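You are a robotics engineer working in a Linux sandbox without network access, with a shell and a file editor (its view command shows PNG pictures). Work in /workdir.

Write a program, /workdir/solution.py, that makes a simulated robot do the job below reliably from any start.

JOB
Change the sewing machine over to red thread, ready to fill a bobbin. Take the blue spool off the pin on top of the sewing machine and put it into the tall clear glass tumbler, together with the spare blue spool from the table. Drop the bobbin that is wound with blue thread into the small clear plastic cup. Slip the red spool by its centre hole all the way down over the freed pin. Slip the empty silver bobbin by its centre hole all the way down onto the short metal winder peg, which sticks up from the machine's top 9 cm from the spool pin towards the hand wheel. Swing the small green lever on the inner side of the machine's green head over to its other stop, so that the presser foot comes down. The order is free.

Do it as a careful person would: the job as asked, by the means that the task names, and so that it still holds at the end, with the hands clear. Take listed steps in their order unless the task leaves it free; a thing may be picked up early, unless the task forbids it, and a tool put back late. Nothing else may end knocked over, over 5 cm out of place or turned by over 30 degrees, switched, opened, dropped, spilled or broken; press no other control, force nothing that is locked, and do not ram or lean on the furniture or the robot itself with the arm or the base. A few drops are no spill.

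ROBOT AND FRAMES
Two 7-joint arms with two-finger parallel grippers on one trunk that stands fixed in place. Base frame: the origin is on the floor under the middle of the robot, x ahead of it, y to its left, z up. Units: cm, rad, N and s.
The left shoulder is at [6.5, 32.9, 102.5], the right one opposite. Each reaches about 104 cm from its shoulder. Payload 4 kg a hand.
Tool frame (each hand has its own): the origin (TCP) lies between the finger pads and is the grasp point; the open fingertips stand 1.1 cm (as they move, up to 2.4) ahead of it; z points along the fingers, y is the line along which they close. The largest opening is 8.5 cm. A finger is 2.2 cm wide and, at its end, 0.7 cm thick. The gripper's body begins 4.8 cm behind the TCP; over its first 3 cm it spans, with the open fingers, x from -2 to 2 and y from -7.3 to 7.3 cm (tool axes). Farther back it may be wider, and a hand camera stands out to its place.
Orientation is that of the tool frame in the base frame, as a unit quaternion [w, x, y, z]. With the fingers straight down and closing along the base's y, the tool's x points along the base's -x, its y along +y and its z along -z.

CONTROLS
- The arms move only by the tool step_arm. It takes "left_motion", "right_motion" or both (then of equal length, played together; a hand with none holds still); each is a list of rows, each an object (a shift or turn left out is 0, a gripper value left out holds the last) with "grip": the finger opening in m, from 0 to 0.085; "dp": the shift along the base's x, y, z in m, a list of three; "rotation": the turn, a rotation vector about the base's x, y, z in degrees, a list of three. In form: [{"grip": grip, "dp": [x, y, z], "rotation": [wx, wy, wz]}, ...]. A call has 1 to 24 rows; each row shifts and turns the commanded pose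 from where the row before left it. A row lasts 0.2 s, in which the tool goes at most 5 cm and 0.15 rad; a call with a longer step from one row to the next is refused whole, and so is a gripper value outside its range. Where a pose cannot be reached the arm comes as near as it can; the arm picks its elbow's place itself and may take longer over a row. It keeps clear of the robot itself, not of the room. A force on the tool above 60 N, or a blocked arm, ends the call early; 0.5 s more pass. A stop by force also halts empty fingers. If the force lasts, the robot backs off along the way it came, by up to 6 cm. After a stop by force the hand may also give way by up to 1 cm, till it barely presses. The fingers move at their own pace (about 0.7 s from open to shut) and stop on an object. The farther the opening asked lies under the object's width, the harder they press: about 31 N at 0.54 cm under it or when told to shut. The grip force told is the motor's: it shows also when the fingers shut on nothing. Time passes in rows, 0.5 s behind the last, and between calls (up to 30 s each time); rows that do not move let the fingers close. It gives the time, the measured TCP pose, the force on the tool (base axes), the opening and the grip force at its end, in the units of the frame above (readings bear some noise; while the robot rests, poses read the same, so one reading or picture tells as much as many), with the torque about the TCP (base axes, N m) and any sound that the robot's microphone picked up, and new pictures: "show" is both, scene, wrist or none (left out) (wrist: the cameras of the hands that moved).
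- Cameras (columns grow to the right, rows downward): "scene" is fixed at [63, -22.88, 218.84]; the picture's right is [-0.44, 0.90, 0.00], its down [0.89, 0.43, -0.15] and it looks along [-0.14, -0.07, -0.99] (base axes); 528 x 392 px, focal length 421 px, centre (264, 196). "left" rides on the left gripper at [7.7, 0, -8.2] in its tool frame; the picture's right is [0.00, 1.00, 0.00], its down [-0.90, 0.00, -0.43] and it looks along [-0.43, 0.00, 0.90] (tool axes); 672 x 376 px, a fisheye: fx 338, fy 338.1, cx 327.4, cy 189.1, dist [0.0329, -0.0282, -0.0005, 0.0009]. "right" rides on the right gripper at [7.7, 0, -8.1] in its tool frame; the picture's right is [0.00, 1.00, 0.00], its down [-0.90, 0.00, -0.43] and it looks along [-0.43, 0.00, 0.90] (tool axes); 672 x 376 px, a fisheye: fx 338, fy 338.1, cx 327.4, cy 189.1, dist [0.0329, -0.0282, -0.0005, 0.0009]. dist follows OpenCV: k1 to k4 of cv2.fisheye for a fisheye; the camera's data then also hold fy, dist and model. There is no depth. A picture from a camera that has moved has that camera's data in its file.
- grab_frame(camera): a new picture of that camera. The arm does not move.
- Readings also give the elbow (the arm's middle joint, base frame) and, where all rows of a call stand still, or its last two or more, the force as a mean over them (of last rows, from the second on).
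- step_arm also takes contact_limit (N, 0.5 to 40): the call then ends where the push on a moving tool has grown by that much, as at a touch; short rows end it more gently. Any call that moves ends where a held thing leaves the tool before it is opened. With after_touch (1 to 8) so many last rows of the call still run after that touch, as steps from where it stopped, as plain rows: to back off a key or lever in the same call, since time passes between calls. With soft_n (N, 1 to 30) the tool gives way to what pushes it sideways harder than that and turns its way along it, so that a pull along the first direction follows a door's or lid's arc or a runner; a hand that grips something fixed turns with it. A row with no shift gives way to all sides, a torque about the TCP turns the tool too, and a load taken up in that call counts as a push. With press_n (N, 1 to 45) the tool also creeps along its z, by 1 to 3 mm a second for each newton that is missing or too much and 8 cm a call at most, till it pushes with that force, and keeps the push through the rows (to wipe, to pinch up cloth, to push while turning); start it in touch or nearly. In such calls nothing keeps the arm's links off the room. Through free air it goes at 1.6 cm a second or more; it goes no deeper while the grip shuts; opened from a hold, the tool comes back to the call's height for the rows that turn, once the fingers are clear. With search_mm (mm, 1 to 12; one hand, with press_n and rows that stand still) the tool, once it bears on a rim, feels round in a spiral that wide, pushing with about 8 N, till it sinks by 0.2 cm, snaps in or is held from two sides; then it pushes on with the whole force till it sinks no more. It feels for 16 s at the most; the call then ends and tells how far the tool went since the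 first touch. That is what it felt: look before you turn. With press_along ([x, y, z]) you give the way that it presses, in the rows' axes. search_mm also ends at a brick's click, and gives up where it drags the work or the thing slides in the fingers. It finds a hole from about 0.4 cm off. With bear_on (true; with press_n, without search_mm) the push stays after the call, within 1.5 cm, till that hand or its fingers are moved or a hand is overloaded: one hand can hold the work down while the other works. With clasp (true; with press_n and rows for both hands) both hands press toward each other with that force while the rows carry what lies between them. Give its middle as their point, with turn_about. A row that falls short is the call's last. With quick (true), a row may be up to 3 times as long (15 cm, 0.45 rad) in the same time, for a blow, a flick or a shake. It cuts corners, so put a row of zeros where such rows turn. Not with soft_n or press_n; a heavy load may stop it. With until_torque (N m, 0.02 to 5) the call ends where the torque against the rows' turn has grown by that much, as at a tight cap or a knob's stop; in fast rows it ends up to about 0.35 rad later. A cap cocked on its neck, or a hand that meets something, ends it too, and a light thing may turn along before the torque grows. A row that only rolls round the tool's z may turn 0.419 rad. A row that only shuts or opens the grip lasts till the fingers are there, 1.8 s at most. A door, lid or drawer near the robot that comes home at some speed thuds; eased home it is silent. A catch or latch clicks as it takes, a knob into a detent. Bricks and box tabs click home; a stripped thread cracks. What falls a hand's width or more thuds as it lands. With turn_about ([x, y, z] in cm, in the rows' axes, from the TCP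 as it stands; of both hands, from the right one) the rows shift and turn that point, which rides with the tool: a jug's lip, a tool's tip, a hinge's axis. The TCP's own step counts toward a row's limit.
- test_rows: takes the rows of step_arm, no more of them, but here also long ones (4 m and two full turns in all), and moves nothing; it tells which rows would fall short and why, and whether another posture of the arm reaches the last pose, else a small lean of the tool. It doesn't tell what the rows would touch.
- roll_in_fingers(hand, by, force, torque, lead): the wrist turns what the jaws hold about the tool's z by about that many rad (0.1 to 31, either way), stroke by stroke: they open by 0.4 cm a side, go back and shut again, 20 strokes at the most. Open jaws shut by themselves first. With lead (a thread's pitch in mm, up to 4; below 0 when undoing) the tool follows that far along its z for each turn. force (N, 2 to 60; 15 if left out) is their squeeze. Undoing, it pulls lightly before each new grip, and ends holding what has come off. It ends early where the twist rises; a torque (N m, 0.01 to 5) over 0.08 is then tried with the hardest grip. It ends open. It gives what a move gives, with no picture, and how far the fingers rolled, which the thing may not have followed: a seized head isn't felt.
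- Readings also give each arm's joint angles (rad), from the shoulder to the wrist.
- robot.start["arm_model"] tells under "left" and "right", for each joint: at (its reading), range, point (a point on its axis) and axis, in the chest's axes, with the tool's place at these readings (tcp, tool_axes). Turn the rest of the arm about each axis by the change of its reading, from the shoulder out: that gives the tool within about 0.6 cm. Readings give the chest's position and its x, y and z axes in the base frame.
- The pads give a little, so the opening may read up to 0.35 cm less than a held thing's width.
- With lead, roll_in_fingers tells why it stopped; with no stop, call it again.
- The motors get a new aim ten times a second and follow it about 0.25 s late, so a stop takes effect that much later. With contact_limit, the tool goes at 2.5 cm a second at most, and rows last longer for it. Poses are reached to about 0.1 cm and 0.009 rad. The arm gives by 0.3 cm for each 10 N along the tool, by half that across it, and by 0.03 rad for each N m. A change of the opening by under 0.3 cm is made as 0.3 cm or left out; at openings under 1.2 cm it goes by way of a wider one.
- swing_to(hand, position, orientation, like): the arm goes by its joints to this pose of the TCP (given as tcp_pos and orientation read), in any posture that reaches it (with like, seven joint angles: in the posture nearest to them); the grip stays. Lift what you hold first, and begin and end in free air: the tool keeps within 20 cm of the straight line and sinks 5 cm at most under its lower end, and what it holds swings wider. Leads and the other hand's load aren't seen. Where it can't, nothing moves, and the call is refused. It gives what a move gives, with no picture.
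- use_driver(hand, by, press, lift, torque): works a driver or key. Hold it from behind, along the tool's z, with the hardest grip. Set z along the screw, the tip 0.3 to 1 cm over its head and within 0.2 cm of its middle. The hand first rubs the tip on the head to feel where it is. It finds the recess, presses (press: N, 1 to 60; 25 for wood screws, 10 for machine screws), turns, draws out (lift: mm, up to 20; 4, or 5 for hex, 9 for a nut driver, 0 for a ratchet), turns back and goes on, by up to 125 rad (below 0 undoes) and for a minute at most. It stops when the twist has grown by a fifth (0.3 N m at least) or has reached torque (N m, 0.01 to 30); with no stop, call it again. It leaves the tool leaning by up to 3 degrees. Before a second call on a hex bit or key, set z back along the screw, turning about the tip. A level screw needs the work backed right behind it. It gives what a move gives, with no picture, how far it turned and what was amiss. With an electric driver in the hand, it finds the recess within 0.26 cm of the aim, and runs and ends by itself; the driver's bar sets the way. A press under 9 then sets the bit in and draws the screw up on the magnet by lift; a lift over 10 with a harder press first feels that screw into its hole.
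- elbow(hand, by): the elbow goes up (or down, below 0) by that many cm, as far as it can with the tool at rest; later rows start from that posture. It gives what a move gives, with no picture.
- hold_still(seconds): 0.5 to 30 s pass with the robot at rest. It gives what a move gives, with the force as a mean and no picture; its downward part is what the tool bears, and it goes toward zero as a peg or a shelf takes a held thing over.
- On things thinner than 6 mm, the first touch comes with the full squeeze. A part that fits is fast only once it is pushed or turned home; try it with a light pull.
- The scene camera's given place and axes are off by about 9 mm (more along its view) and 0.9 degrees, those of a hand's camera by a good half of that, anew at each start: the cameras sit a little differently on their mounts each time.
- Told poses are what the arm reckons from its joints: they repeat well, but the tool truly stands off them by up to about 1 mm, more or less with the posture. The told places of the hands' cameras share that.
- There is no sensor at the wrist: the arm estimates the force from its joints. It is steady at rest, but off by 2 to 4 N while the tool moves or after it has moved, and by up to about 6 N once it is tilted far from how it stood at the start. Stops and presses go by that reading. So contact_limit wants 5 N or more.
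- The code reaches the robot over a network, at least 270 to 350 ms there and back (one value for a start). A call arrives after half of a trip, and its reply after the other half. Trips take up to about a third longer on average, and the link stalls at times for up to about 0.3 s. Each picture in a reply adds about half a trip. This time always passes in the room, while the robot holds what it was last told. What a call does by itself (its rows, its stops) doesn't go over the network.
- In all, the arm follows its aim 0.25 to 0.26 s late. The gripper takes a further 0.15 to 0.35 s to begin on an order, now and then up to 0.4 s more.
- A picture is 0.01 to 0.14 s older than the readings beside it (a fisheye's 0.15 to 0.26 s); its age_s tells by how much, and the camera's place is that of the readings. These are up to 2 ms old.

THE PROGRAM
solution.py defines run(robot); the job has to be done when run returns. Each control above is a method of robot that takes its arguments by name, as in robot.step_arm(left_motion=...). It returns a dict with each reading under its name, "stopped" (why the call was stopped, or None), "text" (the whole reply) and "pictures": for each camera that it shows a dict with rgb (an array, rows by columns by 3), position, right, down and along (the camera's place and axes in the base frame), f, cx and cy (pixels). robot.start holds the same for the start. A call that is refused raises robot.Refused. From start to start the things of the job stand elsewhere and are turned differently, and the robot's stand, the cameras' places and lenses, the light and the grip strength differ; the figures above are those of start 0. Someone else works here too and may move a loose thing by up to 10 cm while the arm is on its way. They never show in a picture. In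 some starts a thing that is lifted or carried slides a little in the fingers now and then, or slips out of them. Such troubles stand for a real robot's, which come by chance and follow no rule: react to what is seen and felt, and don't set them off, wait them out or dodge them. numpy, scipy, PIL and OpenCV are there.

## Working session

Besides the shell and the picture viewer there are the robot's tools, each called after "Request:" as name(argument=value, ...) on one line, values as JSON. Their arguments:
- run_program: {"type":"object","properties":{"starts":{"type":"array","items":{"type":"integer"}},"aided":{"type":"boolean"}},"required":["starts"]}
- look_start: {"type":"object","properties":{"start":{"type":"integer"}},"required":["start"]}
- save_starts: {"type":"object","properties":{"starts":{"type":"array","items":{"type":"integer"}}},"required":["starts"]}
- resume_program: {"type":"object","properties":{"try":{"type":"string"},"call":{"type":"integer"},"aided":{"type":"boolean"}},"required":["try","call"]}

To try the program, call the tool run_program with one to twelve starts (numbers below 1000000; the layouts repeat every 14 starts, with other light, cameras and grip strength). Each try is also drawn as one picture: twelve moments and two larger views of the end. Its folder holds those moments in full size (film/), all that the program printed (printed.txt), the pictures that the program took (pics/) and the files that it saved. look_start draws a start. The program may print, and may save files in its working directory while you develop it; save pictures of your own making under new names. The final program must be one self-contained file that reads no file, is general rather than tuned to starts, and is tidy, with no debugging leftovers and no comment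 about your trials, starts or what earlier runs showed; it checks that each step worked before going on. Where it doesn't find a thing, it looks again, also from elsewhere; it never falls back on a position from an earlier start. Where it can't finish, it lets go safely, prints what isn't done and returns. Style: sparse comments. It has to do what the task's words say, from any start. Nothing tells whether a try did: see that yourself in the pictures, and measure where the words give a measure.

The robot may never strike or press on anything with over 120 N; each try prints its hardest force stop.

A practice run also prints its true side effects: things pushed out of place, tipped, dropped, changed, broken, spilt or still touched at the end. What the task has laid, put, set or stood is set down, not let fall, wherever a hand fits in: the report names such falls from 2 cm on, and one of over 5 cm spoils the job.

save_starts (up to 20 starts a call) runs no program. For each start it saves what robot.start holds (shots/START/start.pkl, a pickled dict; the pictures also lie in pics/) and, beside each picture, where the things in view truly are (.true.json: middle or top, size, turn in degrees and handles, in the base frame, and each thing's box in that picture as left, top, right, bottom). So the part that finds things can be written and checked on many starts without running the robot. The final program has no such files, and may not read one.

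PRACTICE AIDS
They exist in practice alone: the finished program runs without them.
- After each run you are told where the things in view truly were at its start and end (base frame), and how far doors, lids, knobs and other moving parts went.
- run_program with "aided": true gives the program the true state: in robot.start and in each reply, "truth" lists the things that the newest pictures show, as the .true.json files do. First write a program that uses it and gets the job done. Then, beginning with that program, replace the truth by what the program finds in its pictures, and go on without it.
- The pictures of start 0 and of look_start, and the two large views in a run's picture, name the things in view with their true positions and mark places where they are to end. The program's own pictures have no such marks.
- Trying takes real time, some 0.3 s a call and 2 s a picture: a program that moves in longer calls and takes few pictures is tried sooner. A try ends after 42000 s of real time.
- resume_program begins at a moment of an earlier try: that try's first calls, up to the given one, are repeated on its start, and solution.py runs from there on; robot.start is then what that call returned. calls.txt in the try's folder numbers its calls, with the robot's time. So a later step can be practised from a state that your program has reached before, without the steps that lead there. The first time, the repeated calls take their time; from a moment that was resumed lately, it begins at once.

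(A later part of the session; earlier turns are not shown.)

```bash
cd /workdir/dev; cat parts/27_eyes.py; cat parts/90_dev.py parts/t_slip.py; cat e9.py; cat rep.sh
```

```text
# ---------------------------------------------------------------- keeping track

MOUNT_SPREAD = np.array([0.5, 0.5, 0.5, 0.009, 0.009, 0.009])
FARTHEST_MOVE = 12.0


@dataclass
class Sighting:
    """The ray to a thing's top in the camera's own axes, with the camera's told pose."""
    camera: int
    position: np.ndarray
    axes: np.ndarray
    ray: np.ndarray
    z: float


def landings(sightings):
    """A function that gives, for the cameras' mounts, where the rays meet their levels and how long they are."""
    camera, position, axes, ray, z = map(np.array, zip(*(vars(sighting).values() for sighting in sightings)))

    def land(mounts):
        eye = position + np.einsum('nij,nj->ni', axes, mounts[camera, :3])
        way = np.einsum('nij,njk,nk->ni', axes, turn(mounts[:, 3:])[camera], ray)
        length = (z - eye[:, 2]) / way[:, 2]
        return (eye + length[:, None] * way)[:, :2], length
    return land


class Eyes:
    """Keeps the world up to date from the hand cameras, and learns their mounts and colour casts."""

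    def __init__(self, link, world):
        self.link, self.world = link, world
        self.mounts, self.hues, self.tracks, self.calibrated = np.zeros((2, 6)), ([], []), [], set()
        self.loose, self.fixed, self.seen, self.unnamed = [], [], [], []

    def ignore(self, thing):
        self.loose, self.fixed = ([other for other in group if other is not thing] for group in (self.loose, self.fixed))

    def take(self, arm):
        picture, hues = Picture(self.link.frame(arm.side), self.mounts[arm.index], arm), self.hues[arm.index]
        hues += tray_hues(picture, self.world)
        picture.rgb /= np.exp(colour_cast(hues))
        return picture

    def look(self, arm):
        """Takes a picture and follows the load, the things on the machine and the loose things in it."""
        picture, world, self.seen, self.unnamed = self.take(arm), self.world, [], []
        if arm.load:
            self.fit_load(picture, arm)
        for thing in self.fixed + [thing for thing in self.loose if thing in world.things]:
            self.confirm(picture, arm, thing)
        for shape in (TUMBLER, CUP, RED_SPOOL, BLUE_BOBBIN):
            missing = [thing for thing in self.loose if thing.kind.radius == shape.radius and thing not in self.seen]
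            for found in standing(picture, world, shape, TABLE_Z, TABLE_AREA) if missing else []:
                self.claim(picture, arm, found, [thing for thing in missing if thing not in self.seen])
        for thing, finder, (level, area) in product(self.loose, (standing, lying), LEVELS):
            if thing.kind.hole and thing.centre is not None and thing not in world.things:
                for found in finder(picture, world, thing.kind, level, area):
                    self.claim(picture, arm, found, [thing] * (thing not in self.seen))
        self.calibrate()
        if arm in self.calibrated:
            world.yaw += 0.7 * heading_error(picture, world)
        return picture

    def leeway(self, picture, arm, thing):
        return 0.4 + picture.distance(thing.top) * (0.01 if arm in self.calibrated else 0.04)

    def confirm(self, picture, arm, thing):
        if picture.distance(thing.top) > 52 or self.world.hides(thing.top, picture.position, (thing,)):
            return
        if thing.upright:
            found, fit = settle(picture, thing, sliding(self.leeway(picture, arm, thing) / 1.5))
        else:
            found, fit = settle_lying(picture, thing.kind, thing.centre)
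        if is_there(picture, found, fit) and kind_by_thread(picture, found) in (None, thing.kind):
            self.record(picture, arm, thing, found)

    def claim(self, picture, arm, found, missing):
        """Takes what was found for a missing thing that has been moved or had no known place."""
        kind, world = kind_by_thread(picture, found), self.world
        through = found.top + [[0], [2]] * unit(found.top - picture.position)
        known = [thing for thing in world.things if thing not in missing]
        if world.hides(found.top, picture.position, missing) or any(thing.gap(through).min() < 0.5 for thing in known):
            return
        shifts = {thing: thing.apart(found) if thing in world.things else FARTHEST_MOVE for thing in missing}
        suited = [thing for thing in missing if (kind == thing.kind if kind else shifts[thing] < FARTHEST_MOVE)]
        if not suited:
            self.unnamed += [found] * (kind is None)
            return
        thing = min(suited, key=shifts.get)
        if shifts[thing] > 1.5 * self.leeway(picture, arm, found) or not thing.upright:
            too_far = thing.kind.rim and shifts[thing] > FARTHEST_MOVE
            if thing in world.things and (too_far or fits_in_place(picture, thing)):
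                return
            world.place(thing, found)
        for other in missing:
            if other is not thing and shifts[other] < found.kind.radius:
                world.forget(other)
        self.record(picture, arm, thing, found)

    def record(self, picture, arm, thing, found):
        self.seen.append(thing)
        if not found.upright:
            self.world.place(thing, found)
            return
        if not thing.track:
            self.tracks.append(thing.track)
        ray = unit(found.top - picture.position) @ picture.axes
        thing.track.append(Sighting(arm.index, *picture.told, ray, found.top[2]))

    def calibrate(self):
        """Finds the mounts for which all rays to the same thing meet, and places the things by them."""
        tracks = [track for track in self.tracks if len(track) > 1]
        if tracks:
            land = landings(sum(tracks, []))
            owner = np.repeat(np.arange(len(tracks)), [len(track) for track in tracks])
            places, length = land(self.mounts)
            spread = np.hypot(0.04, 0.0015 * length)[:, None]

            def misses(x):
                off = land(x[:12].reshape(2, 6) * MOUNT_SPREAD)[0] - x[12:].reshape(-1, 2)[owner]
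                return np.r_[(off / spread).ravel(), x[:12]]
            first = np.r_[(self.mounts / MOUNT_SPREAD).ravel(), places[np.searchsorted(owner, range(len(tracks)))].ravel()]
            self.mounts = least_squares(misses, first, loss='soft_l1', max_nfev=30).x[:12].reshape(2, 6) * MOUNT_SPREAD
        for thing in self.fixed + self.world.things:
            if thing.track:
                places, length = landings(thing.track)(self.mounts)
                # The arm's own error changes with its posture, so the latest sighting counts most.
                weights = 1 / np.hypot(0.002 * length, np.r_[np.full(len(length) - 1, 0.15), 0]) ** 2
                thing.centre = np.r_[np.average(places, 0, weights), thing.centre[2]]

    def fit_load(self, picture, arm, proof=0.07):
        """Measures how the load sits in the fingers; a slide along its axis or a tilt has to fit better by proof."""
        p, r = arm.pose
        held, picture.load = arm.load.carried_by(p, r), None
        forward = np.cross(r[:, 1], held.axis)
        sideways = [np.r_[0.4 * held.kind.radius * forward, 0, 0, 0], np.r_[0.2 * r[:, 1], 0, 0, 0]]
        found, fit = settle(picture, held, sideways)
        slid, better = settle(picture, held, sideways + [np.r_[0.6 * held.axis, 0, 0, 0], np.r_[0, 0, 0, 0.2 * r[:, 1]]])
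        if better > fit + proof:
            found, fit = slid, better
        if fit > 0.4:
            arm.load = found.seen_from(p, r)
        picture.load = arm.load

    def inside(self, picture, vessel, kind, floor):
        """The reels that stand in a vessel."""
        area = area_round(self.world, vessel.centre, vessel.kind.radius + 1)
        found = standing(picture, self.world, kind, floor, area, margin=0)
        return [thing for thing in found if np.linalg.norm((thing.centre - vessel.centre)[:2]) < vessel.kind.radius - kind.radius]


# ---------------------------------------------------------------- DEV LOGGING
import pickle, time, traceback, sys as _sys
np.set_printoptions(precision=2, suppress=True, linewidth=200)
LOG, JOB = [], []
_trace_file, _print = open('trace.txt', 'w', buffering=1), print
def print(*a):
    _print(*a, file=_trace_file)
    if str(a[0]).startswith(('Not done', 'CRASH')): _print(*a)
NAMES = {4.0: 'tumbler', 3.0: 'dosing cup', 1.55: 'thread spool', 1.05: 'bobbin', 1.75: 'spool pin', 0.85: 'bobbin winder'}


def _true(T, thing):
    c = [t for t in T or [] if t['name'] == NAMES[thing.kind.radius]]
    return min(c, key=lambda t: np.linalg.norm(np.array(t.get('centre', t.get('top'))) - thing.centre), default=None)


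def _frame(self, camera):
    r = self.robot.grab_frame(camera=camera)
    job = JOB[0]
    names = [f.name for f in traceback.extract_stack()[:-1] if f.name not in ('take', 'look', '_look', 'wrapped', '<lambda>', '<genexpr>', 'attempt', 'work')]
    pic = dict(r['pictures'][camera]); pic['png'] = cv2.imencode('.png', pic.pop('rgb'))[1]
    arm = job.arm
    state = lambda t: (t.kind.name, None if t.centre is None else t.centre.copy(), t.axis.copy())
    LOG.append(dict(tag='.'.join(names[-3:]), side=camera, pic=pic, truth=r.get('truth'), t=self.last['t'], pose=arm and arm.pose, opening=arm and arm.opening,
                    load=arm and arm.load and state(arm.load), mounts=job.eyes.mounts.copy(), origin=job.world.origin, yaw=job.world.yaw,
                    things=[state(t) for t in job.world.things + job.eyes.fixed]))
    return r['pictures'][camera]
Link.frame = _frame


def _report(arm, things):
    T = LOG[-1]['truth']; out = []
    for t in things:
        u = _true(T, t)
        out.append(t.kind.name.replace(' ', '_') + ('' if not u else str((t.centre - np.array(u.get('centre', u.get('top'))))[:2])))
    return ' '.join(out)


_old_look = Eyes.look
def _look(self, arm):
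    t0 = time.process_time(); before = {t: t.centre.copy() for t in self.world.things}
    picture = _old_look(self, arm)
    print(f"  [{len(LOG) - 1}] t{LOG[-1]['t']:.0f} {LOG[-1]['tag']} {arm.side[0]} cpu{time.process_time() - t0:.1f}:", _report(arm, self.seen), f'yaw {np.degrees(self.world.yaw) % 45:.1f}')
    for t, c in before.items():
        if np.linalg.norm(t.centre - c) > 1 and arm in self.calibrated: print('   MOVED', t.kind.name, t.centre - c)
    return picture
Eyes.look = _look

_old_fit = Eyes.fit_load
def _fit(self, picture, arm, **k):
    before = arm.load
    _old_fit(self, picture, arm, **k)
    held = arm.load.carried_by(*arm.pose); u = _true(LOG[-1]['truth'], held)
    pitch = lambda l: np.degrees(np.arctan2(l.axis[0], -l.axis[2]))
    s = f'    load[{len(LOG) - 1}] {arm.load.centre} pitch {pitch(arm.load):.1f} change {arm.load.centre - before.centre} {pitch(arm.load) - pitch(before):.1f} op {arm.opening}'
    if u: s += f" err {held.centre - u['centre']} tilt {u['tilt']} believed {np.degrees(np.arccos(held.axis[2])):.0f}"
    print(s)
Eyes.fit_load = _fit


def _trace(cls, name, show=None):
    old = getattr(cls, name)
    def wrapped(self, *a, **k):
        t0 = time.process_time()
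        if cls is Job and not show: print(f'{name}', *[x.kind.name if isinstance(x, Thing) else x.side if isinstance(x, Arm) else f'tilt{np.degrees(x.tilt):.0f}' if isinstance(x, Grasp) else JOB[0].world.to_machine(x) if isinstance(x, np.ndarray) and x.shape == (3,) else '' for x in a], 't', self.link.last['t'])
        r = old(self, *a, **k)
        if show: print('   ', name, show(self, a, r), f'cpu{time.process_time() - t0:.1f}')
        return r
    setattr(cls, name, wrapped)
for _n in 'survey stow drop_bobbin mount_spool mount_bobbin lower_foot pick set_down recover shift_aside find_hole lose'.split(): _trace(Job, _n)
_trace(Job, 'choose', lambda s, a, r: ([(x.side[0], round(np.degrees(g.tilt))) for x, g in r[0]], r[1] and (r[1][0].side, round(np.degrees(r[1][1].tilt)))))
_trace(Job, 'count_spools', lambda s, a, r: (r, s.taken))
_trace(Job, 'pass_neighbour', lambda s, a, r: r)
_trace(Job, 'verify', lambda s, a, r: r)
_trace(Job, 'is_seated', lambda s, a, r: r)
_trace(Job, 'let_go', lambda s, a, r: (r.foot, s.arm.opening))
_trace(Arm, 'park', lambda s, a, r: s.side)
_trace(Arm, 'reach', lambda s, a, r: f"{s.side} az {(np.degrees(azimuth_of(s.aim[1][:, 0]) - s.world.yaw) + 180) % 360 - 180:.0f} q {s.q}")
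_trace(Arm, 'creep', lambda s, a, r: f"{r} left {s.pose[0] - a[0]} lag {s.pose[0] - s.aim[0]} F {s.reading('wrist_force')}")
_trace(Arm, 'feel', lambda s, a, r: f"{r} left {s.pose[0] - a[-1][0]}")
_old_press = Arm.press
def _press(self, *a, **k):
    r = _old_press(self, *a, **k)
    f = _sys._getframe(1)
    if f.f_back.f_code.co_name == 'creep' and f.f_back.f_back.f_back.f_code.co_name == 'thread': print('      push', (self.load.carried_by(*self.pose).foot[2]).round(2), r - self.aim[0], self.reading('wrist_force'))
    if f.f_code.co_name == 'find_hole': print('      tap', r - f.f_locals['entry'], self.reading('wrist_force'))
    return r
Arm.press = _press
_old_call = Link.call
def _call(self, control, **k):
    try: r = _old_call(self, control, **k)
    except NoWay as e: print('   REFUSED', e); raise
    if r['stopped']: print('   STOPPED', r['stopped'], 't', r['t'])
    for line in r['text'].split('\n'):
        if 'sound' in line or 'heard' in line: print('   SOUND', line, 't', r['t'])
    return r
Link.call = _call


def run(robot):
    JOB.append(Job(robot))
    try:
        for step in JOB[0].work(): print('Not done:', step)
    except Exception:
        print('CRASH', traceback.format_exc()[-500:])
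    print('mounts', JOB[0].eyes.mounts / MOUNT_SPREAD, 'end t', JOB[0].link.last['t'])
    pickle.dump(dict(log=LOG[:130]), open('log.pkl', 'wb'))

_SLIP = dict(left=None, done=set(), rng=None)
_pick0 = Job.pick
def _pick(self, thing, arm, grasp):
    if _SLIP['rng'] is None: _SLIP['rng'] = np.random.default_rng(int(abs(self.world.origin[0]) * 1e4))
    rng = _SLIP['rng']; _SLIP['left'] = None
    if thing not in _SLIP['done'] and rng.random() < 0.5: _SLIP['left'] = int(rng.integers(3, 24))
    _SLIP['done'].add(thing)
    return _pick0(self, thing, arm, grasp)
Job.pick = _pick
_play0 = Arm.play
def _play(self, rows, **limits):
    n = _SLIP['left']
    if self.load and n is not None and not limits:
        if n < len(rows) and n < 22:
            _SLIP['left'] = None
            rows = [dict(r) for r in rows[:n + 2]]; rows[max(n - 1, 0)]['grip'] = (self.opening + 0.9) / 100
            self.link.call('step_arm', **{f'{self.side}_motion': rows}); self.grip(0); self.aim = self.pose
            print('EMULATED SLIP', self.load.kind.name, self.world.to_machine(self.pose[0]), 'op', self.opening)
            return _play0(self, [])
        _SLIP['left'] = max(n - len(rows), 1)
    return _play0(self, rows, **limits)
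Arm.play = _play
from lib import *
S=build(*ALL)
L=runlog('../runs/032_start64/log.pkl')['log']; e=L[53]
st=pickle.load(open('../shots/8/start.pkl','rb'))
class R:
    start=st
    class Refused(Exception): pass
    def swing_to(s,**k): print('swing',np.array(k['position']),np.array(k['like'])); s.k=k; raise s.Refused('x')
job=S.Job(R()); P,W,a=picture(S,e); job.world.origin,job.world.yaw,job.world.things=W.origin,W.yaw,W.things
arm=job.arms[1]; arm.load=a.load
p,r=e['pose']; p=p+[0,0,11]
q,_=arm.chain.follow(np.array([[-0.26,0.39,0.79,1.8,2.59,-1.08,-1.52]]),p[None],r[None],10)
x,y,z,w=S.Rotation.from_matrix(r).as_quat()
job.link.last={**st,'right_joint angles':q[0],'right_tcp_pos':p,'right_orientation':[w,x,y,z],'right_opening':2.97}; arm.aim=(p,r)
print('from',p,q[0]); print(arm.chain.low,arm.chain.high)
tum=[t for t in W.things if t.kind.name=='tumbler'][0]
ways=S.stowing(arm.load,tum,np.array([1.24,0.6,0]))
pl=arm.plans(ways); print(len(pl)); 
for k,x in enumerate(pl):
    if k<3 or x.posture[5]<0: print(k,round(x.cost,1),x.posture)
    if k>30: break
try: arm.reach(ways)
except S.Trouble as t: print(t)
#!/bin/bash
# rep.sh RUN : short report
for d in $(ls -d /workdir/runs/$1_start* | sort -V); do echo "== $(basename $d) $(grep -o 'end t.*' $d/trace.txt) taps $(grep -c ' tap ' $d/trace.txt)"; grep -n "EMULATED\|TUCKED\|Trouble\|Not done\|MOVED\|STOPPED\|CRASH\|REFUSED\|SOUND\|^lose\|^shift_aside\|Error" $d/trace.txt | cut -c1-200 | head -${2:-14}; done
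```

```bash
cd /workdir/dev; python3 e9.py 2>&1 | tail -40; ./rep.sh 032 20
```

```text
from [ 40.98 -60.02  97.26] [-0.21  0.38  0.79  1.76  2.61 -1.1  -1.59]
[-3.05 -2.2  -3.05  0.03 -3.05 -2.04 -3.05] [3.05 2.2  3.05 2.53 3.05 2.04 3.05]
529
0 4.0 [-0.01  0.33  0.71  1.78 -0.02  1.2  -1.98]
1 4.0 [-0.54  0.29  0.    1.76  0.19  1.22 -2.22]
2 4.2 [ 0.07  0.3   0.77  1.82 -0.01  1.16 -1.86]
8 4.3 [ 0.38  0.78  1.66  1.79  2.56 -1.42  1.83]
13 4.5 [ 0.33  0.79  1.63  1.75  2.55 -1.46  1.7 ]
15 4.6 [ 0.35  0.96  1.84  1.79  2.42 -1.57  2.01]
20 4.7 [ 0.44  0.78  1.7   1.83  2.56 -1.39  1.97]
21 4.7 [ 0.3   0.96  1.81  1.75  2.41 -1.61  1.88]
29 4.9 [ 0.4   0.95  1.87  1.83  2.42 -1.54  2.15]
swing [ 36.2  -56.4  107.26] [-0.04  0.12  0.88  1.7   2.84 -1.3  -1.8 ]
swing [ 55.09 -79.79 112.37] [-0.38  0.33  0.4   1.76  1.4   0.06 -1.9 ]
swing [ 53.06 -80.2  114.43] [-0.07  0.34  0.78  1.79  1.3   0.03 -1.73]
swing [ 36.2  -56.4  107.26] [-0.04  0.12  0.88  1.7   2.84 -1.3  -1.8 ]
swing [ 36.2  -56.4  107.26] [-0.04  0.12  0.88  1.7   2.84 -1.3  -1.8 ]
swing [ 55.23 -78.55 112.17] [-0.37  0.32  0.4   1.78  1.41  0.04 -1.85]
swing [ 36.2  -56.4  107.26] [-0.04  0.12  0.88  1.7   2.84 -1.3  -1.8 ]
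swing [ 54.82 -81.06 112.57] [-0.39  0.35  0.4   1.74  1.39  0.07 -1.96]
no clear way leads there
== 032_start60 end t 1736.8 taps 4
49:   SOUND heard: thud t 111.0
50:EMULATED SLIP blue spool [12.37 37.53 97.99] op 0.0
51:Trouble: the blue spool left the fingers
53:lose blue spool t 112.4
121:lose blue spool t 346.2
122:Trouble: the spool is not in the tumbler
132:   SOUND heard: thud t 374.8
133:EMULATED SLIP red spool [ -0.49  11.85 114.67] op 0.0
134:Trouble: the red spool left the fingers
136:lose red spool t 376.4
140:shift_aside red spool   t 382.0
234:EMULATED SLIP blue bobbin [39.91 37.45 88.75] op 0.0
235:Trouble: the blue bobbin left the fingers
237:lose blue bobbin t 648.9
331:lose blue spool t 974.5
332:Trouble: the spool is not in the tumbler
401:lose blue spool t 1214.1
402:Trouble: the spool is not in the tumbler
471:lose blue spool t 1475.0
472:Trouble: the spool is not in the tumbler
== 032_start61 end t 830.8 taps 6
37:EMULATED SLIP blue spool [28.37 34.06 92.38] op 0.0
38:Trouble: the blue spool left the fingers
40:lose blue spool t 73.2
110:EMULATED SLIP blue spool [ -0.89   8.69 120.12] op 0.0
111:Trouble: the blue spool left the fingers
113:lose blue spool t 345.4
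148:EMULATED SLIP red spool [-1.25 28.5  90.41] op 0.0
149:Trouble: the red spool left the fingers
151:lose red spool t 423.9
155:shift_aside red spool   t 430.0
164:   REFUSED it found no way there; nothing moved
165:   REFUSED it found no way there; nothing moved
180:   STOPPED stopped in row 8 (right hand): the held thing left the tool; the commanded pose is now the measured one t 503.5
181:   SOUND heard: thud t 503.5
182:Trouble: the red spool left the fingers
184:lose red spool t 503.5
193:   SOUND heard: thud t 533.4
194:EMULATED SLIP empty bobbin [-12.46  12.08 115.42] op 0.0
195:Trouble: the empty bobbin left the fingers
197:lose empty bobbin t 535.8
== 032_start62 end t 806.5 taps 78
37:EMULATED SLIP blue spool [13.59 34.56 92.89] op 0.0
38:Trouble: the blue spool left the fingers
40:lose blue spool t 73.7
249:Trouble: the hole was not found
== 032_start63 end t 2193.8 taps 5
28:   SOUND heard: thud t 64.9
29:EMULATED SLIP blue spool [15.13 29.72 97.12] op 0.0
30:Trouble: the blue spool left the fingers
32:lose blue spool t 66.5
124:   SOUND heard: thud t 415.1
125:EMULATED SLIP red spool [ -0.22  28.25 104.28] op 0.0
126:Trouble: the red spool left the fingers
128:lose red spool t 416.9
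132:shift_aside red spool   t 422.4
141:   STOPPED stopped (left hand): the held thing left the tool; the commanded pose is now the measured one t 453.9
142:   SOUND heard: thud t 453.9
143:Trouble: the left hand did not arrive: stopped (left hand): the held thing left the tool; the commanded pose is now the measured one
145:lose red spool t 453.9
154:   SOUND heard: thud t 484.6
155:EMULATED SLIP empty bobbin [-10.58  23.95 115.35] op 0.0
156:Trouble: the empty bobbin left the fingers
158:lose empty bobbin t 486.0
162:shift_aside empty bobbin   t 493.8
226:Trouble: the way keeps changing
253:shift_aside red spool   t 818.4
== 032_start64 end t 670.6 taps 4
37:EMULATED SLIP blue spool [18.21 33.28 92.37] op 0.0
38:Trouble: the blue spool left the fingers
40:lose blue spool t 72.6
110:   REFUSED it found no way there; nothing moved
111:   REFUSED it found no way there; nothing moved
112:   REFUSED it found no way there; nothing moved
113:   REFUSED it found no way there; nothing moved
114:   REFUSED it found no way there; nothing moved
115:   REFUSED it found no way there; nothing moved
116:   REFUSED it found no way there; nothing moved
117:   REFUSED it found no way there; nothing moved
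118:Trouble: no clear way leads there
136:   REFUSED it found no way there; nothing moved
137:   REFUSED it found no way there; nothing moved
138:   REFUSED it found no way there; nothing moved
139:   REFUSED it found no way there; nothing moved
140:   REFUSED it found no way there; nothing moved
141:   REFUSED it found no way there; nothing moved
142:   REFUSED it found no way there; nothing moved
143:   REFUSED it found no way there; nothing moved
== 032_start66 end t 1384.3 taps 10
16:   MOVED empty bobbin [-23.64 -22.3    0.  ]
60:   SOUND heard: thud t 163.8
61:EMULATED SLIP blue spool [ -1.29  16.33 119.92] op 0.0
62:Trouble: the blue spool left the fingers
64:lose blue spool t 165.9
68:shift_aside blue spool   t 171.2
161:EMULATED SLIP empty bobbin [ 1.67 26.96 90.04] op 0.0
162:Trouble: the empty bobbin left the fingers
164:lose empty bobbin t 393.3
220:Trouble: the empty bobbin is not to be found
301:Trouble: the empty bobbin is not to be found
358:Trouble: the empty bobbin is not to be found
415:Trouble: the empty bobbin is not to be found
472:Trouble: the empty bobbin is not to be found
475:Not done: empty bobbin onto the winder peg
```

```bash
cd /workdir/runs; sed -n 148,200p 032_start61/trace.txt | cut -c1-260; echo ======; sed -n 124,260p 032_start63/trace.txt | cut -c1-230
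```

```text
EMULATED SLIP red spool [-1.25 28.5  90.41] op 0.0
Trouble: the red spool left the fingers
recover t 423.9
lose red spool t 423.9
mount_spool t 427.3
    reach right az -0 q [-0.52  0.61  0.86  2.06  2.02 -1.65 -0.38] cpu0.1
  [60] t430 locate.search.view r cpu2.7: empty_bobbin[0.04 0.06] red_spool[ 0.12 -0.02] yaw 0.1
shift_aside red spool   t 430.0
    choose ([('r', 68), ('r', 78), ('l', 68)], ('right', 68)) cpu0.2
pick red spool right tilt68 t 430.0
    reach right az 104 q [ 1.36  0.41  1.5   2.17  2.74 -0.63 -0.19] cpu0.4
  [61] t449 _pick.pick.approach r cpu0.5: tumbler[-0.05  0.05] blue_bobbin[-0.01  0.04] empty_bobbin[0.04 0.04] red_spool[-0.03 -0.02] yaw 0.1
  [62] t452 _pick.pick.approach r cpu0.6: blue_bobbin[-0.02  0.03] empty_bobbin[0.05 0.03] red_spool[-0.06  0.02] yaw 0.1
    feel False left [ 0.02  0.03 -0.03] cpu0.0
    load[63] [-1.3   0.01  2.3 ] pitch 68.0 change [-0.    0.01 -0.01] 0.0 op 3.08 err [-0.04  0.04  0.03] tilt 90 believed 90
set_down [-2. 22. 80.] t 460.8
   REFUSED it found no way there; nothing moved
   REFUSED it found no way there; nothing moved
    reach right az -0 q [-0.56  0.71  0.37  1.94  1.7  -1.47 -0.51] cpu0.5
    load[64] [-1.34  0.05  2.2 ] pitch 68.0 change [-0.04  0.05 -0.1 ] 0.0 op 3.04 err [ 0.   -0.02 -0.06] tilt 4 believed 0
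  [64] t471 shift_aside.set_down.approach r cpu0.4: tumbler[-0.09  0.01] blue_bobbin[-0.02  0.04] empty_bobbin[0.04 0.06] yaw 0.1
    load[65] [-1.35  0.05  2.18] pitch 68.0 change [-0.01 -0.01 -0.01] 0.0 op 3.04 err [-0.1  -0.08 -0.03] tilt 4 believed 0
  [65] t474 shift_aside.set_down.approach r cpu0.4: blue_bobbin[-0.02  0.04] empty_bobbin[0.04 0.05] yaw 0.1
    creep True left [-0.01  0.02  1.07] lag [-0.01  0.02  0.17] F [-0.2  1.   5.5] cpu0.0
    let_go (array([ 56.52, -42.36,  80.08]), 4.11) cpu0.0
    choose ([('r', 45)], ('right', 45)) cpu0.2
pick red spool right tilt45 t 486.1
    reach right az -0 q [-0.4   0.54  0.52  1.88  2.   -1.24 -0.82] cpu0.3
  [66] t489 _pick.pick.approach r cpu0.5: empty_bobbin[0.04 0.05] red_spool[0.   0.07] yaw 0.1
  [67] t492 _pick.pick.approach r cpu0.5: empty_bobbin[0.03 0.05] red_spool[-0.01  0.04] yaw 0.1
    feel False left [ 0.   -0.02 -0.06] cpu0.0
    load[68] [-0.83  0.02  1.84] pitch 45.0 change [0.02 0.02 0.02] 0.0 op 3.04 err [ 0.03  0.   -0.05] tilt 0 believed 0
   STOPPED stopped in row 8 (right hand): the held thing left the tool; the commanded pose is now the measured one t 503.5
   SOUND heard: thud t 503.5
Trouble: the red spool left the fingers
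recover t 503.5
lose red spool t 503.5
mount_bobbin t 506.4
    choose ([('r', 45)], ('right', 45)) cpu0.2
pick empty bobbin right tilt45 t 506.4
    reach right az 5 q [-0.16  0.43  0.44  2.05  1.92 -1.04 -0.86] cpu0.3
  [69] t511 _pick.pick.approach r cpu4.4: empty_bobbin[0.03 0.05] yaw 0.1
  [70] t518 _pick.pick.approach r cpu3.1: empty_bobbin[0.02 0.03] yaw 0.1
    feel False left [ 0.   -0.03 -0.03] cpu0.0
    load[71] [-0.78  0.02  2.15] pitch 45.0 change [0.02 0.02 0.02] -0.0 op 2.09 err [-0.04  0.   -0.08] tilt 0 believed 0
   SOUND heard: thud t 533.4
EMULATED SLIP empty bobbin [-12.46  12.08 115.42] op 0.0
Trouble: the empty bobbin left the fingers
recover t 535.8
lose empty bobbin t 535.8
mount_bobbin t 538.9
    reach right az -45 q [-0.29 -0.25  0.71  1.8   2.42 -1.07 -1.91] cpu0.1
  [72] t541 locate.search.view r cpu2.7: spool_pin winder_peg yaw 0.1
======
   SOUND heard: thud t 415.1
EMULATED SLIP red spool [ -0.22  28.25 104.28] op 0.0
Trouble: the red spool left the fingers
recover t 416.9
lose red spool t 416.9
mount_spool t 419.7
    reach left az -31 q [ 0.01  0.56 -0.68  2.09 -2.38 -1.62  0.14] cpu0.1
  [51] t422 locate.search.view l cpu2.6: tumbler[ 0.08 -0.01] empty_bobbin[-0.03  0.02] red_spool[-0.01  0.08] yaw 1.1
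shift_aside red spool   t 422.4
    choose ([('l', 68), ('l', 78), ('l', 88), ('r', 68), ('r', 78)], ('left', 88)) cpu0.2
pick red spool left tilt88 t 422.4
    reach left az -93 q [-1.72  1.   -1.76  1.86 -2.19 -1.58  2.19] cpu0.6
  [52] t439 _pick.pick.approach l cpu0.5: tumbler[0.13 0.01] cup[-0.02 -0.  ] blue_bobbin[0.08 0.11] red_spool[0.05 0.01] yaw 0.6
  [53] t442 _pick.pick.approach l cpu0.7: red_spool[ 0.03 -0.02] yaw 0.6
    feel False left [ 0.03 -0.03 -0.03] cpu0.0
    load[54] [-1.4   0.01  1.82] pitch 88.0 change [-0.    0.01 -0.01] 0.0 op 3.07 err [0.07 0.02 0.03] tilt 90 believed 90
set_down [-12.2  23.9  80. ] t 450.2
   STOPPED stopped (left hand): the held thing left the tool; the commanded pose is now the measured one t 453.9
   SOUND heard: thud t 453.9
Trouble: the left hand did not arrive: stopped (left hand): the held thing left the tool; the commanded pose is now the measured one
recover t 453.9
lose red spool t 453.9
mount_bobbin t 456.8
    choose ([('l', 45), ('l', 30)], ('left', 45)) cpu0.4
pick empty bobbin left tilt45 t 456.8
    reach left az 29 q [-0.73  0.54 -0.47  1.88 -2.57 -1.55  0.24] cpu1.1
  [55] t465 _pick.pick.approach l cpu3.8: tumbler[ 0.09 -0.01] blue_bobbin[0.07 0.13] empty_bobbin[-0.02  0.01] yaw 0.4
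  [56] t471 _pick.pick.approach l cpu2.3: tumbler[ 0.09 -0.02] blue_bobbin[0.06 0.14] empty_bobbin[-0.01  0.  ] yaw 0.4
    feel False left [ 0.04 -0.01  0.02] cpu0.0
    load[57] [-0.74  0.1   2.18] pitch 45.0 change [0.05 0.1  0.05] 0.0 op 1.79 err [-0.    0.1  -0.02] tilt 0 believed 0
   SOUND heard: thud t 484.6
EMULATED SLIP empty bobbin [-10.58  23.95 115.35] op 0.0
Trouble: the empty bobbin left the fingers
recover t 486.0
lose empty bobbin t 486.0
mount_bobbin t 488.8
    reach left az -45 q [ 0.27  0.55 -0.48  2.01 -2.29 -1.55  0.34] cpu0.3
  [58] t494 locate.search.view l cpu3.9: tumbler[ 0.08 -0.01] red_spool[0.06 0.07] empty_bobbin[-0.11  0.1 ] yaw 0.4
shift_aside empty bobbin   t 493.8
    choose ([], None) cpu0.0
    choose ([('l', 90), ('l', 80)], ('left', 90)) cpu0.1
pick empty bobbin left tilt90 t 493.8
    reach left az 80 q [-1.58  0.47 -1.25  1.95 -2.63 -1.09 -0.52] cpu0.6
  [59] t513 _pick.pick.approach l cpu0.7: tumbler[ 0.08 -0.03] red_spool[0.09 0.12] yaw 0.4
    reach left az -45 q [-2.04 -0.52 -2.48  2.13 -2.55 -1.14  0.73] cpu0.9
  [60] t521 locate.search.view l cpu3.2: tumbler[ 0.09 -0.02] red_spool[0.12 0.04] yaw 0.4
    reach left az -15 q [-2.43 -0.42 -2.22  2.17 -2.51 -1.14  0.87] cpu0.1
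  [61] t527 locate.search.view l cpu3.1: tumbler[ 0.09 -0.01] cup[-0.02 -0.  ] blue_bobbin[0.07 0.13] yaw 0.3
    reach left az -30 q [-2.21 -0.56 -2.41  2.08 -2.63 -1.18  0.78] cpu0.1
  [62] t533 locate.search.view l cpu3.4: tumbler[ 0.09 -0.01] red_spool[0.12 0.07] yaw 0.3
    reach left az -0 q [-1.35  0.63 -0.96  2.18 -1.84 -1.6   0.4 ] cpu1.0
  [63] t545 locate.search.view l cpu3.7: cup[-0.03  0.  ] blue_bobbin[0.07 0.13] yaw 0.3
    reach left az -45 q [ 0.3   0.64 -0.41  1.8  -2.25 -1.61  0.45] cpu0.6
  [64] t555 locate.search.view l cpu3.7: tumbler[0.08 0.  ] red_spool[0.04 0.04] yaw 0.3
    reach left az -30 q [-0.17  0.41 -0.23  1.88 -2.15 -1.43  0.8 ] cpu0.1
  [65] t562 locate.search.view l cpu4.1: winder_peg[0.09 0.09] tumbler[ 0.09 -0.01] yaw 0.4
    reach left az -45 q [-0.27  0.12 -0.23  1.5  -2.16 -1.51  1.57] cpu0.1
  [66] t568 locate.search.view l cpu2.2: spool_pin[ 0.06 -0.02] winder_peg[0.1  0.05] yaw 0.4
    reach left az -30 q [-0.88  0.41  0.19  2.2  -1.25 -0.59  0.61] cpu0.4
  [67] t576 locate.search.view l cpu3.6:  yaw 0.4
    reach left az -30 q [-0.39  0.84 -0.09  0.62 -2.38 -1.61  1.71] cpu0.2
  [68] t591 locate.search.view l cpu2.8: spool_pin[0.1  0.01] yaw 0.4
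    reach left az -90 q [ 0.27 -0.75 -0.2   2.28 -2.62 -1.38  1.87] cpu0.3
  [69] t600 locate.search.view l cpu1.4: tumbler[ 0.08 -0.01] red_spool[0.08 0.04] yaw 0.4
    reach left az -90 q [ 0.49 -1.58  0.26  2.37 -2.18 -1.86  2.43] cpu0.6
  [70] t605 locate.search.view l cpu2.7: tumbler[0.07 0.  ] cup[-0.03  0.03] blue_bobbin[0.07 0.15] red_spool[ 0.26 -0.11] yaw 0.4
    reach left az -90 q [ 0.26 -0.97 -0.11  2.28 -2.62 -1.5   2.07] cpu0.2
  [71] t611 locate.search.view l cpu0.9: tumbler[ 0.08 -0.  ] cup[-0.03  0.01] red_spool[0.11 0.19] yaw 0.4
    reach left az -90 q [-0.26 -0.88  1.95  2.   -0.24  0.77  1.77] cpu0.7
  [72] t622 locate.search.view l cpu2.4: tumbler[ 0.07 -0.  ] cup[-0.02  0.01] blue_bobbin[0.07 0.15] red_spool[ 0.23 -0.1 ] yaw 0.7
    reach left az -91 q [-0.58 -0.57 -0.52  2.19  0.21  0.93 -0.81] cpu0.9
  [73] t635 locate.search.view l cpu2.1: tumbler[ 0.08 -0.  ] yaw 0.7
    reach left az -91 q [-0.25 -0.49  0.59  2.13  0.3   0.74 -0.05] cpu0.1
  [74] t640 locate.search.view l cpu2.9: blue_bobbin[0.06 0.15] yaw 0.3
    reach left az -90 q [-0.28 -0.47  0.46  1.91  0.3   0.71 -0.12] cpu0.1
  [75] t646 locate.search.view l cpu2.1: spool_pin[0.03 0.06] winder_peg[0.14 0.09] yaw 0.3
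    reach left az -90 q [ 0.25 -1.22  1.63  1.8   0.71  0.57  0.66] cpu0.2
  [76] t652 locate.search.view l cpu3.6:  yaw 0.3
    reach left az -30 q [-0.52  0.88 -0.57  0.62  1.14  1.72 -1.52] cpu5.9
  [77] t671 locate.search.view l cpu2.8: spool_pin[0.13 0.  ] yaw 0.3
    reach left az -15 q [ 0.57  0.72  0.41  1.59  0.42  1.55 -2.41] cpu0.4
  [78] t682 locate.search.view l cpu3.5: red_spool[0.08 0.05] yaw 0.3
    reach left az -15 q [ 0.58  0.25  0.52  2.07  0.65  1.49 -2.4 ] cpu0.1
  [79] t688 locate.search.view l cpu2.1: tumbler[ 0.08 -0.  ] cup[-0.03  0.02] yaw 0.3
    reach left az -15 q [ 0.58  0.61  0.45  1.84  0.47  1.41 -2.46] cpu0.1
  [80] t693 locate.search.view l cpu2.6: tumbler[ 0.08 -0.  ] empty_bobbin[ 0.21 -0.27] yaw 0.3
    reach left az 79 q [ 0.34  0.41  1.34  2.   -0.45  1.09 -2.54] cpu0.2
  [81] t708 _pick.pick.approach l cpu0.8: tumbler[ 0.08 -0.01] red_spool[ 0.   -0.18] yaw 0.3
    reach left az -15 q [ 0.84  0.86  0.92  1.59  0.17  1.46 -2.11] cpu0.2
  [82] t714 locate.search.view l cpu2.4: red_spool[0.06 0.1 ] empty_bobbin[ 0.39 -0.26] yaw 0.3
    reach left az 74 q [ 0.33  0.41  1.32  1.99 -0.45  1.09 -2.47] cpu0.2
  [83] t721 _pick.pick.approach l cpu0.9: red_spool[ 0.01 -0.19] yaw 0.3
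    reach left az -15 q [ 0.84  0.87  0.92  1.59  0.17  1.47 -2.1 ] cpu0.2
  [84] t727 locate.search.view l cpu2.5: red_spool[0.06 0.1 ] empty_bobbin[0.13 0.2 ] yaw 0.3
    reach left az 75 q [ 0.31  0.39  1.31  2.   -0.44  1.07 -2.48] cpu0.2
  [85] t735 _pick.pick.approach l cpu0.9: red_spool[0.04 0.15] yaw 0.3
    reach left az -15 q [ 0.83  0.86  0.92  1.6   0.17  1.46 -2.1 ] cpu0.2
  [86] t741 locate.search.view l cpu2.7: red_spool[0.09 0.07] empty_bobbin[0.1  0.15] yaw 0.3
    reach left az 78 q [ 0.32  0.4   1.32  2.   -0.45  1.08 -2.53] cpu0.2
  [87] t748 _pick.pick.approach l cpu0.8: tumbler[ 0.07 -0.  ] red_spool[0.03 0.17] yaw 0.3
    reach left az -15 q [ 0.83  0.86  0.91  1.6   0.18  1.46 -2.12] cpu0.2
  [88] t755 locate.search.view l cpu2.7: red_spool[0.07 0.08] empty_bobbin[-0.03 -0.07] yaw 0.3
Trouble: the way keeps changing
recover t 754.6
drop_bobbin t 760.3
    choose ([('l', 25), ('l', 10), ('l', 35)], ('left', 25)) cpu0.8
pick blue bobbin left tilt25 t 760.3
    reach left az -50 q [ 0.5  -0.66  1.71  2.04  1.09  0.8  -0.82] cpu0.4
  [89] t770 _pick.pick.approach l cpu0.7: blue_bobbin[0.07 0.15] yaw 0.0
  [90] t773 _pick.pick.approach l cpu0.7: blue_bobbin[0.08 0.15] yaw 0.0
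    feel False left [-0.   -0.    0.05] cpu0.0
    load[91] [-0.38  0.04  2.23] pitch 25.0 change [0.1  0.04 0.05] -0.0 op 1.79 err [0.02 0.07 0.01] tilt 1 believed 0
    reach left az -90 q [ 0.05 -1.13  1.3   2.    0.95  1.19  0.25] cpu0.2
    load[92] [-0.38  0.    2.23] pitch 25.0 change [ 0.   -0.04 -0.  ] 0.0 op 1.79 err [0.06 0.03 0.01] tilt 1 believed 0
  [92] t786 run.drop_bobbin.approach l cpu0.9: tumbler[0.07 0.01] cup[-0.02  0.02] empty_bobbin[0.24 0.37] yaw 0.0
    load[93] [-0.41  0.04  2.21] pitch 25.0 change [-0.03  0.04 -0.02] 0.0 op 1.79 err [ 0.03  0.05 -0.08] tilt 1 believed 0
  [93] t788 run.drop_bobbin.approach l cpu0.6: tumbler[0.07 0.01] cup[-0.03  0.01] yaw 0.0
    feel False left [0.   0.03 0.04] cpu0.0
    load[94] [-0.38 -0.01  2.23] pitch 25.0 change [ 0.03 -0.06  0.01] 0.0 op 1.79 err [ 0.05  0.1  -0.03] tilt 1 believed 0
  [94] t792 run.drop_bobbin.check_unmoved l cpu0.8: cup[-0.03 -0.01] yaw 0.0
    let_go (array([-1.87, 75.11, 84.81]), 2.52) cpu0.0
    reach left az -90 q [-0.2  -1.37  1.2   2.08  0.94  1.16  0.43] cpu0.1
  [95] t800 drop_bobbin.verify.view l cpu0.5: tumbler[0.07 0.01] cup[-0.03  0.03] red_spool[ 0.41 -0.18] empty_bobbin[-0.24  0.64] yaw 0.0
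    verify True cpu0.6
lower_foot t 800.2
    reach left az -120 q [ 0.45 -1.54  1.16  2.02  0.86  0.79  0.49] cpu0.3
    feel False left [-0.11 -0.05  0.19] cpu0.0
    creep True left [-0.11 -0.05  2.67] lag [-0.12 -0.04  0.55] F [-3.  -7.7 17.6] cpu0.0
mount_spool t 818.4
shift_aside red spool   t 818.4
    choose ([('l', 68), ('l', 78)], ('left', 68)) cpu0.1
pick red spool left tilt68 t 818.4
    reach left az -49 q [ 1.39 -0.62  1.97  1.84  0.28  1.3  -1.02] cpu0.1
  [97] t824 _pick.pick.approach l cpu0.7: red_spool[0.13 0.05] empty_bobbin[0.11 0.3 ] yaw 0.0
  [98] t827 _pick.pick.approach l cpu0.8: red_spool[0.13 0.  ] empty_bobbin[0.02 0.14] yaw 0.0
    feel False left [0.03 0.   0.02] cpu0.0
    load[99] [-1.28  0.    2.35] pitch 68.0 change [0.02 0.   0.04] 0.0 op 3.07 err [0.06 0.02 0.05] tilt 90 believed 90
```

```bash
cd /workdir/dev; cat b1.py b2.py lib.py; python3 b1.py ../runs/032_start63/log.pkl 58 59 81 82
```

```text
from lib import *
d=runlog(sys.argv[1]); L=d['log']
print(len(L),[ (k,e['tag']) for k,e in enumerate(L)])
idx=[int(a) for a in sys.argv[2:]]
sheet([text(bgr(L[k]['pic']['rgb']),f"{k} {L[k]['tag']}") for k in idx],3)
from lib import *
S=build(*ALL)
L=runlog(sys.argv[1])['log']; ims=[]
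for k in map(int,sys.argv[2:]):
    P,W,a=picture(S,L[k]); im=cv2.resize(bgr(P.rgb),None,fx=1.5,fy=1.5)
    for kind in (S.TUMBLER,S.CUP,S.RED_SPOOL,S.BLUE_BOBBIN):
        for t in S.standing(P,W,kind,80,S.TABLE_AREA):
            pts,_,w=S.outline(t,P.position)
            for p in P.project(pts[w>0]): cv2.circle(im,tuple((1.5*p+0.25).astype(int)),1,(0,255,0),-1)
            u=P.project(t.top)*1.5; named=S.kind_by_thread(P,t)
            cv2.putText(im,f"{named and named.name} {S.settle(P,t,S.sliding(0.1))[1]:.2f}",(int(u[0])+10,int(u[1])),0,0.5,(0,255,255),1)
    ims.append(text(im,f"{k} {L[k]['tag']}"))
sheet(ims,2)
import numpy as np, pickle, glob, sys, cv2, time
np.set_printoptions(precision=2, suppress=True, linewidth=170)
def build(*names):
    import types
    m=types.ModuleType('sol'); sys.modules['sol']=m
    exec(compile(''.join(open(f'/workdir/dev/parts/{n}.py').read() for n in names),'sol','exec'),m.__dict__); return m
def sheet(ims,cols,f='/workdir/dev/z.png'):
    H=max(i.shape[0] for i in ims);W=max(i.shape[1] for i in ims)
    ims=[cv2.copyMakeBorder(np.ascontiguousarray(i),0,H-i.shape[0]+2,0,W-i.shape[1]+2,0) for i in ims]
    while len(ims)%cols: ims.append(np.zeros_like(ims[0]))
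    cv2.imwrite(f,np.vstack([np.hstack(ims[k:k+cols]) for k in range(0,len(ims),cols)]))
def bgr(logs,gain=1): return np.ascontiguousarray(np.clip(logs*gain,0,255).astype(np.uint8)[...,::-1])
def text(im,s,y=14): cv2.putText(im,s,(3,y),0,0.42,(0,255,255),1); return im

def runlog(f):
    d=pickle.load(open(f,'rb'))
    if isinstance(d,list): d=dict(log=d,origin=np.array([27,-87,0.]),yaw=0.)
    for e in d['log']:
        if 'png' in e['pic']: e['pic']['rgb']=cv2.imdecode(e['pic']['png'],1)
    return d

ALL=('00_head','10_pic','20_kin','25_see','27_eyes','30_arm','40_job')
class FakeArm:
    def __init__(s,side): s.side=side; s.index=int(side=='right'); s.load=None
    def set(s,e,S=None):
        s.pose=e['pose']; s.opening=e['opening']; s.pic=e['pic']
        if S and e.get('load'): s.load=thing(S,e['load'])
        else: s.load=None
        return s
    def frame(s,c): return s.pic
def thing(S,st):
    k=[v for v in vars(S).values() if isinstance(v,S.Kind) and v.name==st[0]][0]
    return S.Thing(k,st[1],st[2])
def picture(S,e):
    a=FakeArm(e['side']).set(e,S); W=S.World(); W.origin,W.yaw=e['origin'],e['yaw']; W.things=[thing(S,t) for t in e['things'] if t[0] not in('winder peg','spool pin')]
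    a.world=W
    return S.Picture(e['pic'],e['mounts'][a.index],a),W,a
130 [(0, '<module>.run.survey'), (1, '<module>.run.survey'), (2, '<module>.run.survey'), (3, 'survey.circle.view'), (4, 'survey.circle.view'), (5, 'survey.circle.view'), (6, 'survey.circle.view'), (7, 'survey.search.view'), (8, 'survey.search.view'), (9, '_pick.pick.approach'), (10, '_pick.pick.approach'), (11, 'fetch._pick.pick'), (12, 'stow.lower_spool.approach'), (13, 'stow.search.view'), (14, 'stow.search.view'), (15, 'stow.search.view'), (16, 'stow.search.view'), (17, 'stow.search.view'), (18, 'stow.search.view'), (19, 'stow.search.view'), (20, 'stow.search.view'), (21, 'stow.search.view'), (22, 'stow.search.view'), (23, 'stow.search.view'), (24, 'stow.search.view'), (25, 'stow.search.view'), (26, 'stow.search.view'), (27, 'stow.search.view'), (28, 'stow.search.view'), (29, 'stow.search.view'), (30, 'stow.search.view'), (31, 'stow.search.view'), (32, 'stow.search.view'), (33, 'stow.search.view'), (34, 'stow.search.view'), (35, 'stow.search.view'), (36, 'stow.search.view'), (37, 'stow.search.view'), (38, 'stow.search.view'), (39, '<module>.run.stow'), (40, 'stow.verify.view'), (41, '_pick.pick.approach'), (42, '_pick.pick.approach'), (43, 'fetch._pick.pick'), (44, 'stow.lower_spool.approach'), (45, 'stow.lower_spool.approach'), (46, 'stow.lower_spool.check_unmoved'), (47, '<module>.run.stow'), (48, '_pick.pick.approach'), (49, '_pick.pick.approach'), (50, 'fetch._pick.pick'), (51, 'locate.search.view'), (52, '_pick.pick.approach'), (53, '_pick.pick.approach'), (54, 'shift_aside._pick.pick'), (55, '_pick.pick.approach'), (56, '_pick.pick.approach'), (57, 'fetch._pick.pick'), (58, 'locate.search.view'), (59, '_pick.pick.approach'), (60, 'locate.search.view'), (61, 'locate.search.view'), (62, 'locate.search.view'),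 (63, 'locate.search.view'), (64, 'locate.search.view'), (65, 'locate.search.view'), (66, 'locate.search.view'), (67, 'locate.search.view'), (68, 'locate.search.view'), (69, 'locate.search.view'), (70, 'locate.search.view'), (71, 'locate.search.view'), (72, 'locate.search.view'), (73, 'locate.search.view'), (74, 'locate.search.view'), (75, 'locate.search.view'), (76, 'locate.search.view'), (77, 'locate.search.view'), (78, 'locate.search.view'), (79, 'locate.search.view'), (80, 'locate.search.view'), (81, '_pick.pick.approach'), (82, 'locate.search.view'), (83, '_pick.pick.approach'), (84, 'locate.search.view'), (85, '_pick.pick.approach'), (86, 'locate.search.view'), (87, '_pick.pick.approach'), (88, 'locate.search.view'), (89, '_pick.pick.approach'), (90, '_pick.pick.approach'), (91, 'fetch._pick.pick'), (92, 'run.drop_bobbin.approach'), (93, 'run.drop_bobbin.approach'), (94, 'run.drop_bobbin.check_unmoved'), (95, 'drop_bobbin.verify.view'), (96, '<module>.run.lower_foot'), (97, '_pick.pick.approach'), (98, '_pick.pick.approach'), (99, 'shift_aside._pick.pick'), (100, 'shift_aside.set_down.approach'), (101, 'shift_aside.set_down.approach'), (102, '_pick.pick.approach'), (103, '_pick.pick.approach'), (104, 'fetch._pick.pick'), (105, 'mount_spool.thread.approach'), (106, 'mount_spool.thread.approach'), (107, 'run.mount_spool.thread'), (108, 'thread.verify.view'), (109, '_pick.pick.approach'), (110, 'locate.search.view'), (111, 'locate.search.view'), (112, 'locate.search.view'), (113, 'locate.search.view'), (114, 'locate.search.view'), (115, 'locate.search.view'), (116, 'locate.search.view'), (117, 'locate.search.view'), (118, 'locate.search.view'), (119, 'locate.search.view'), (120, 'locate.search.view'), (121, 'locate.search.view'), (122, 'locate.search.view'), (123, 'locate.search.view'),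 (124, 'locate.search.view'), (125, 'locate.search.view'), (126, 'locate.search.view'), (127, 'locate.search.view'), (128, 'locate.search.view'), (129, 'locate.search.view')]
```

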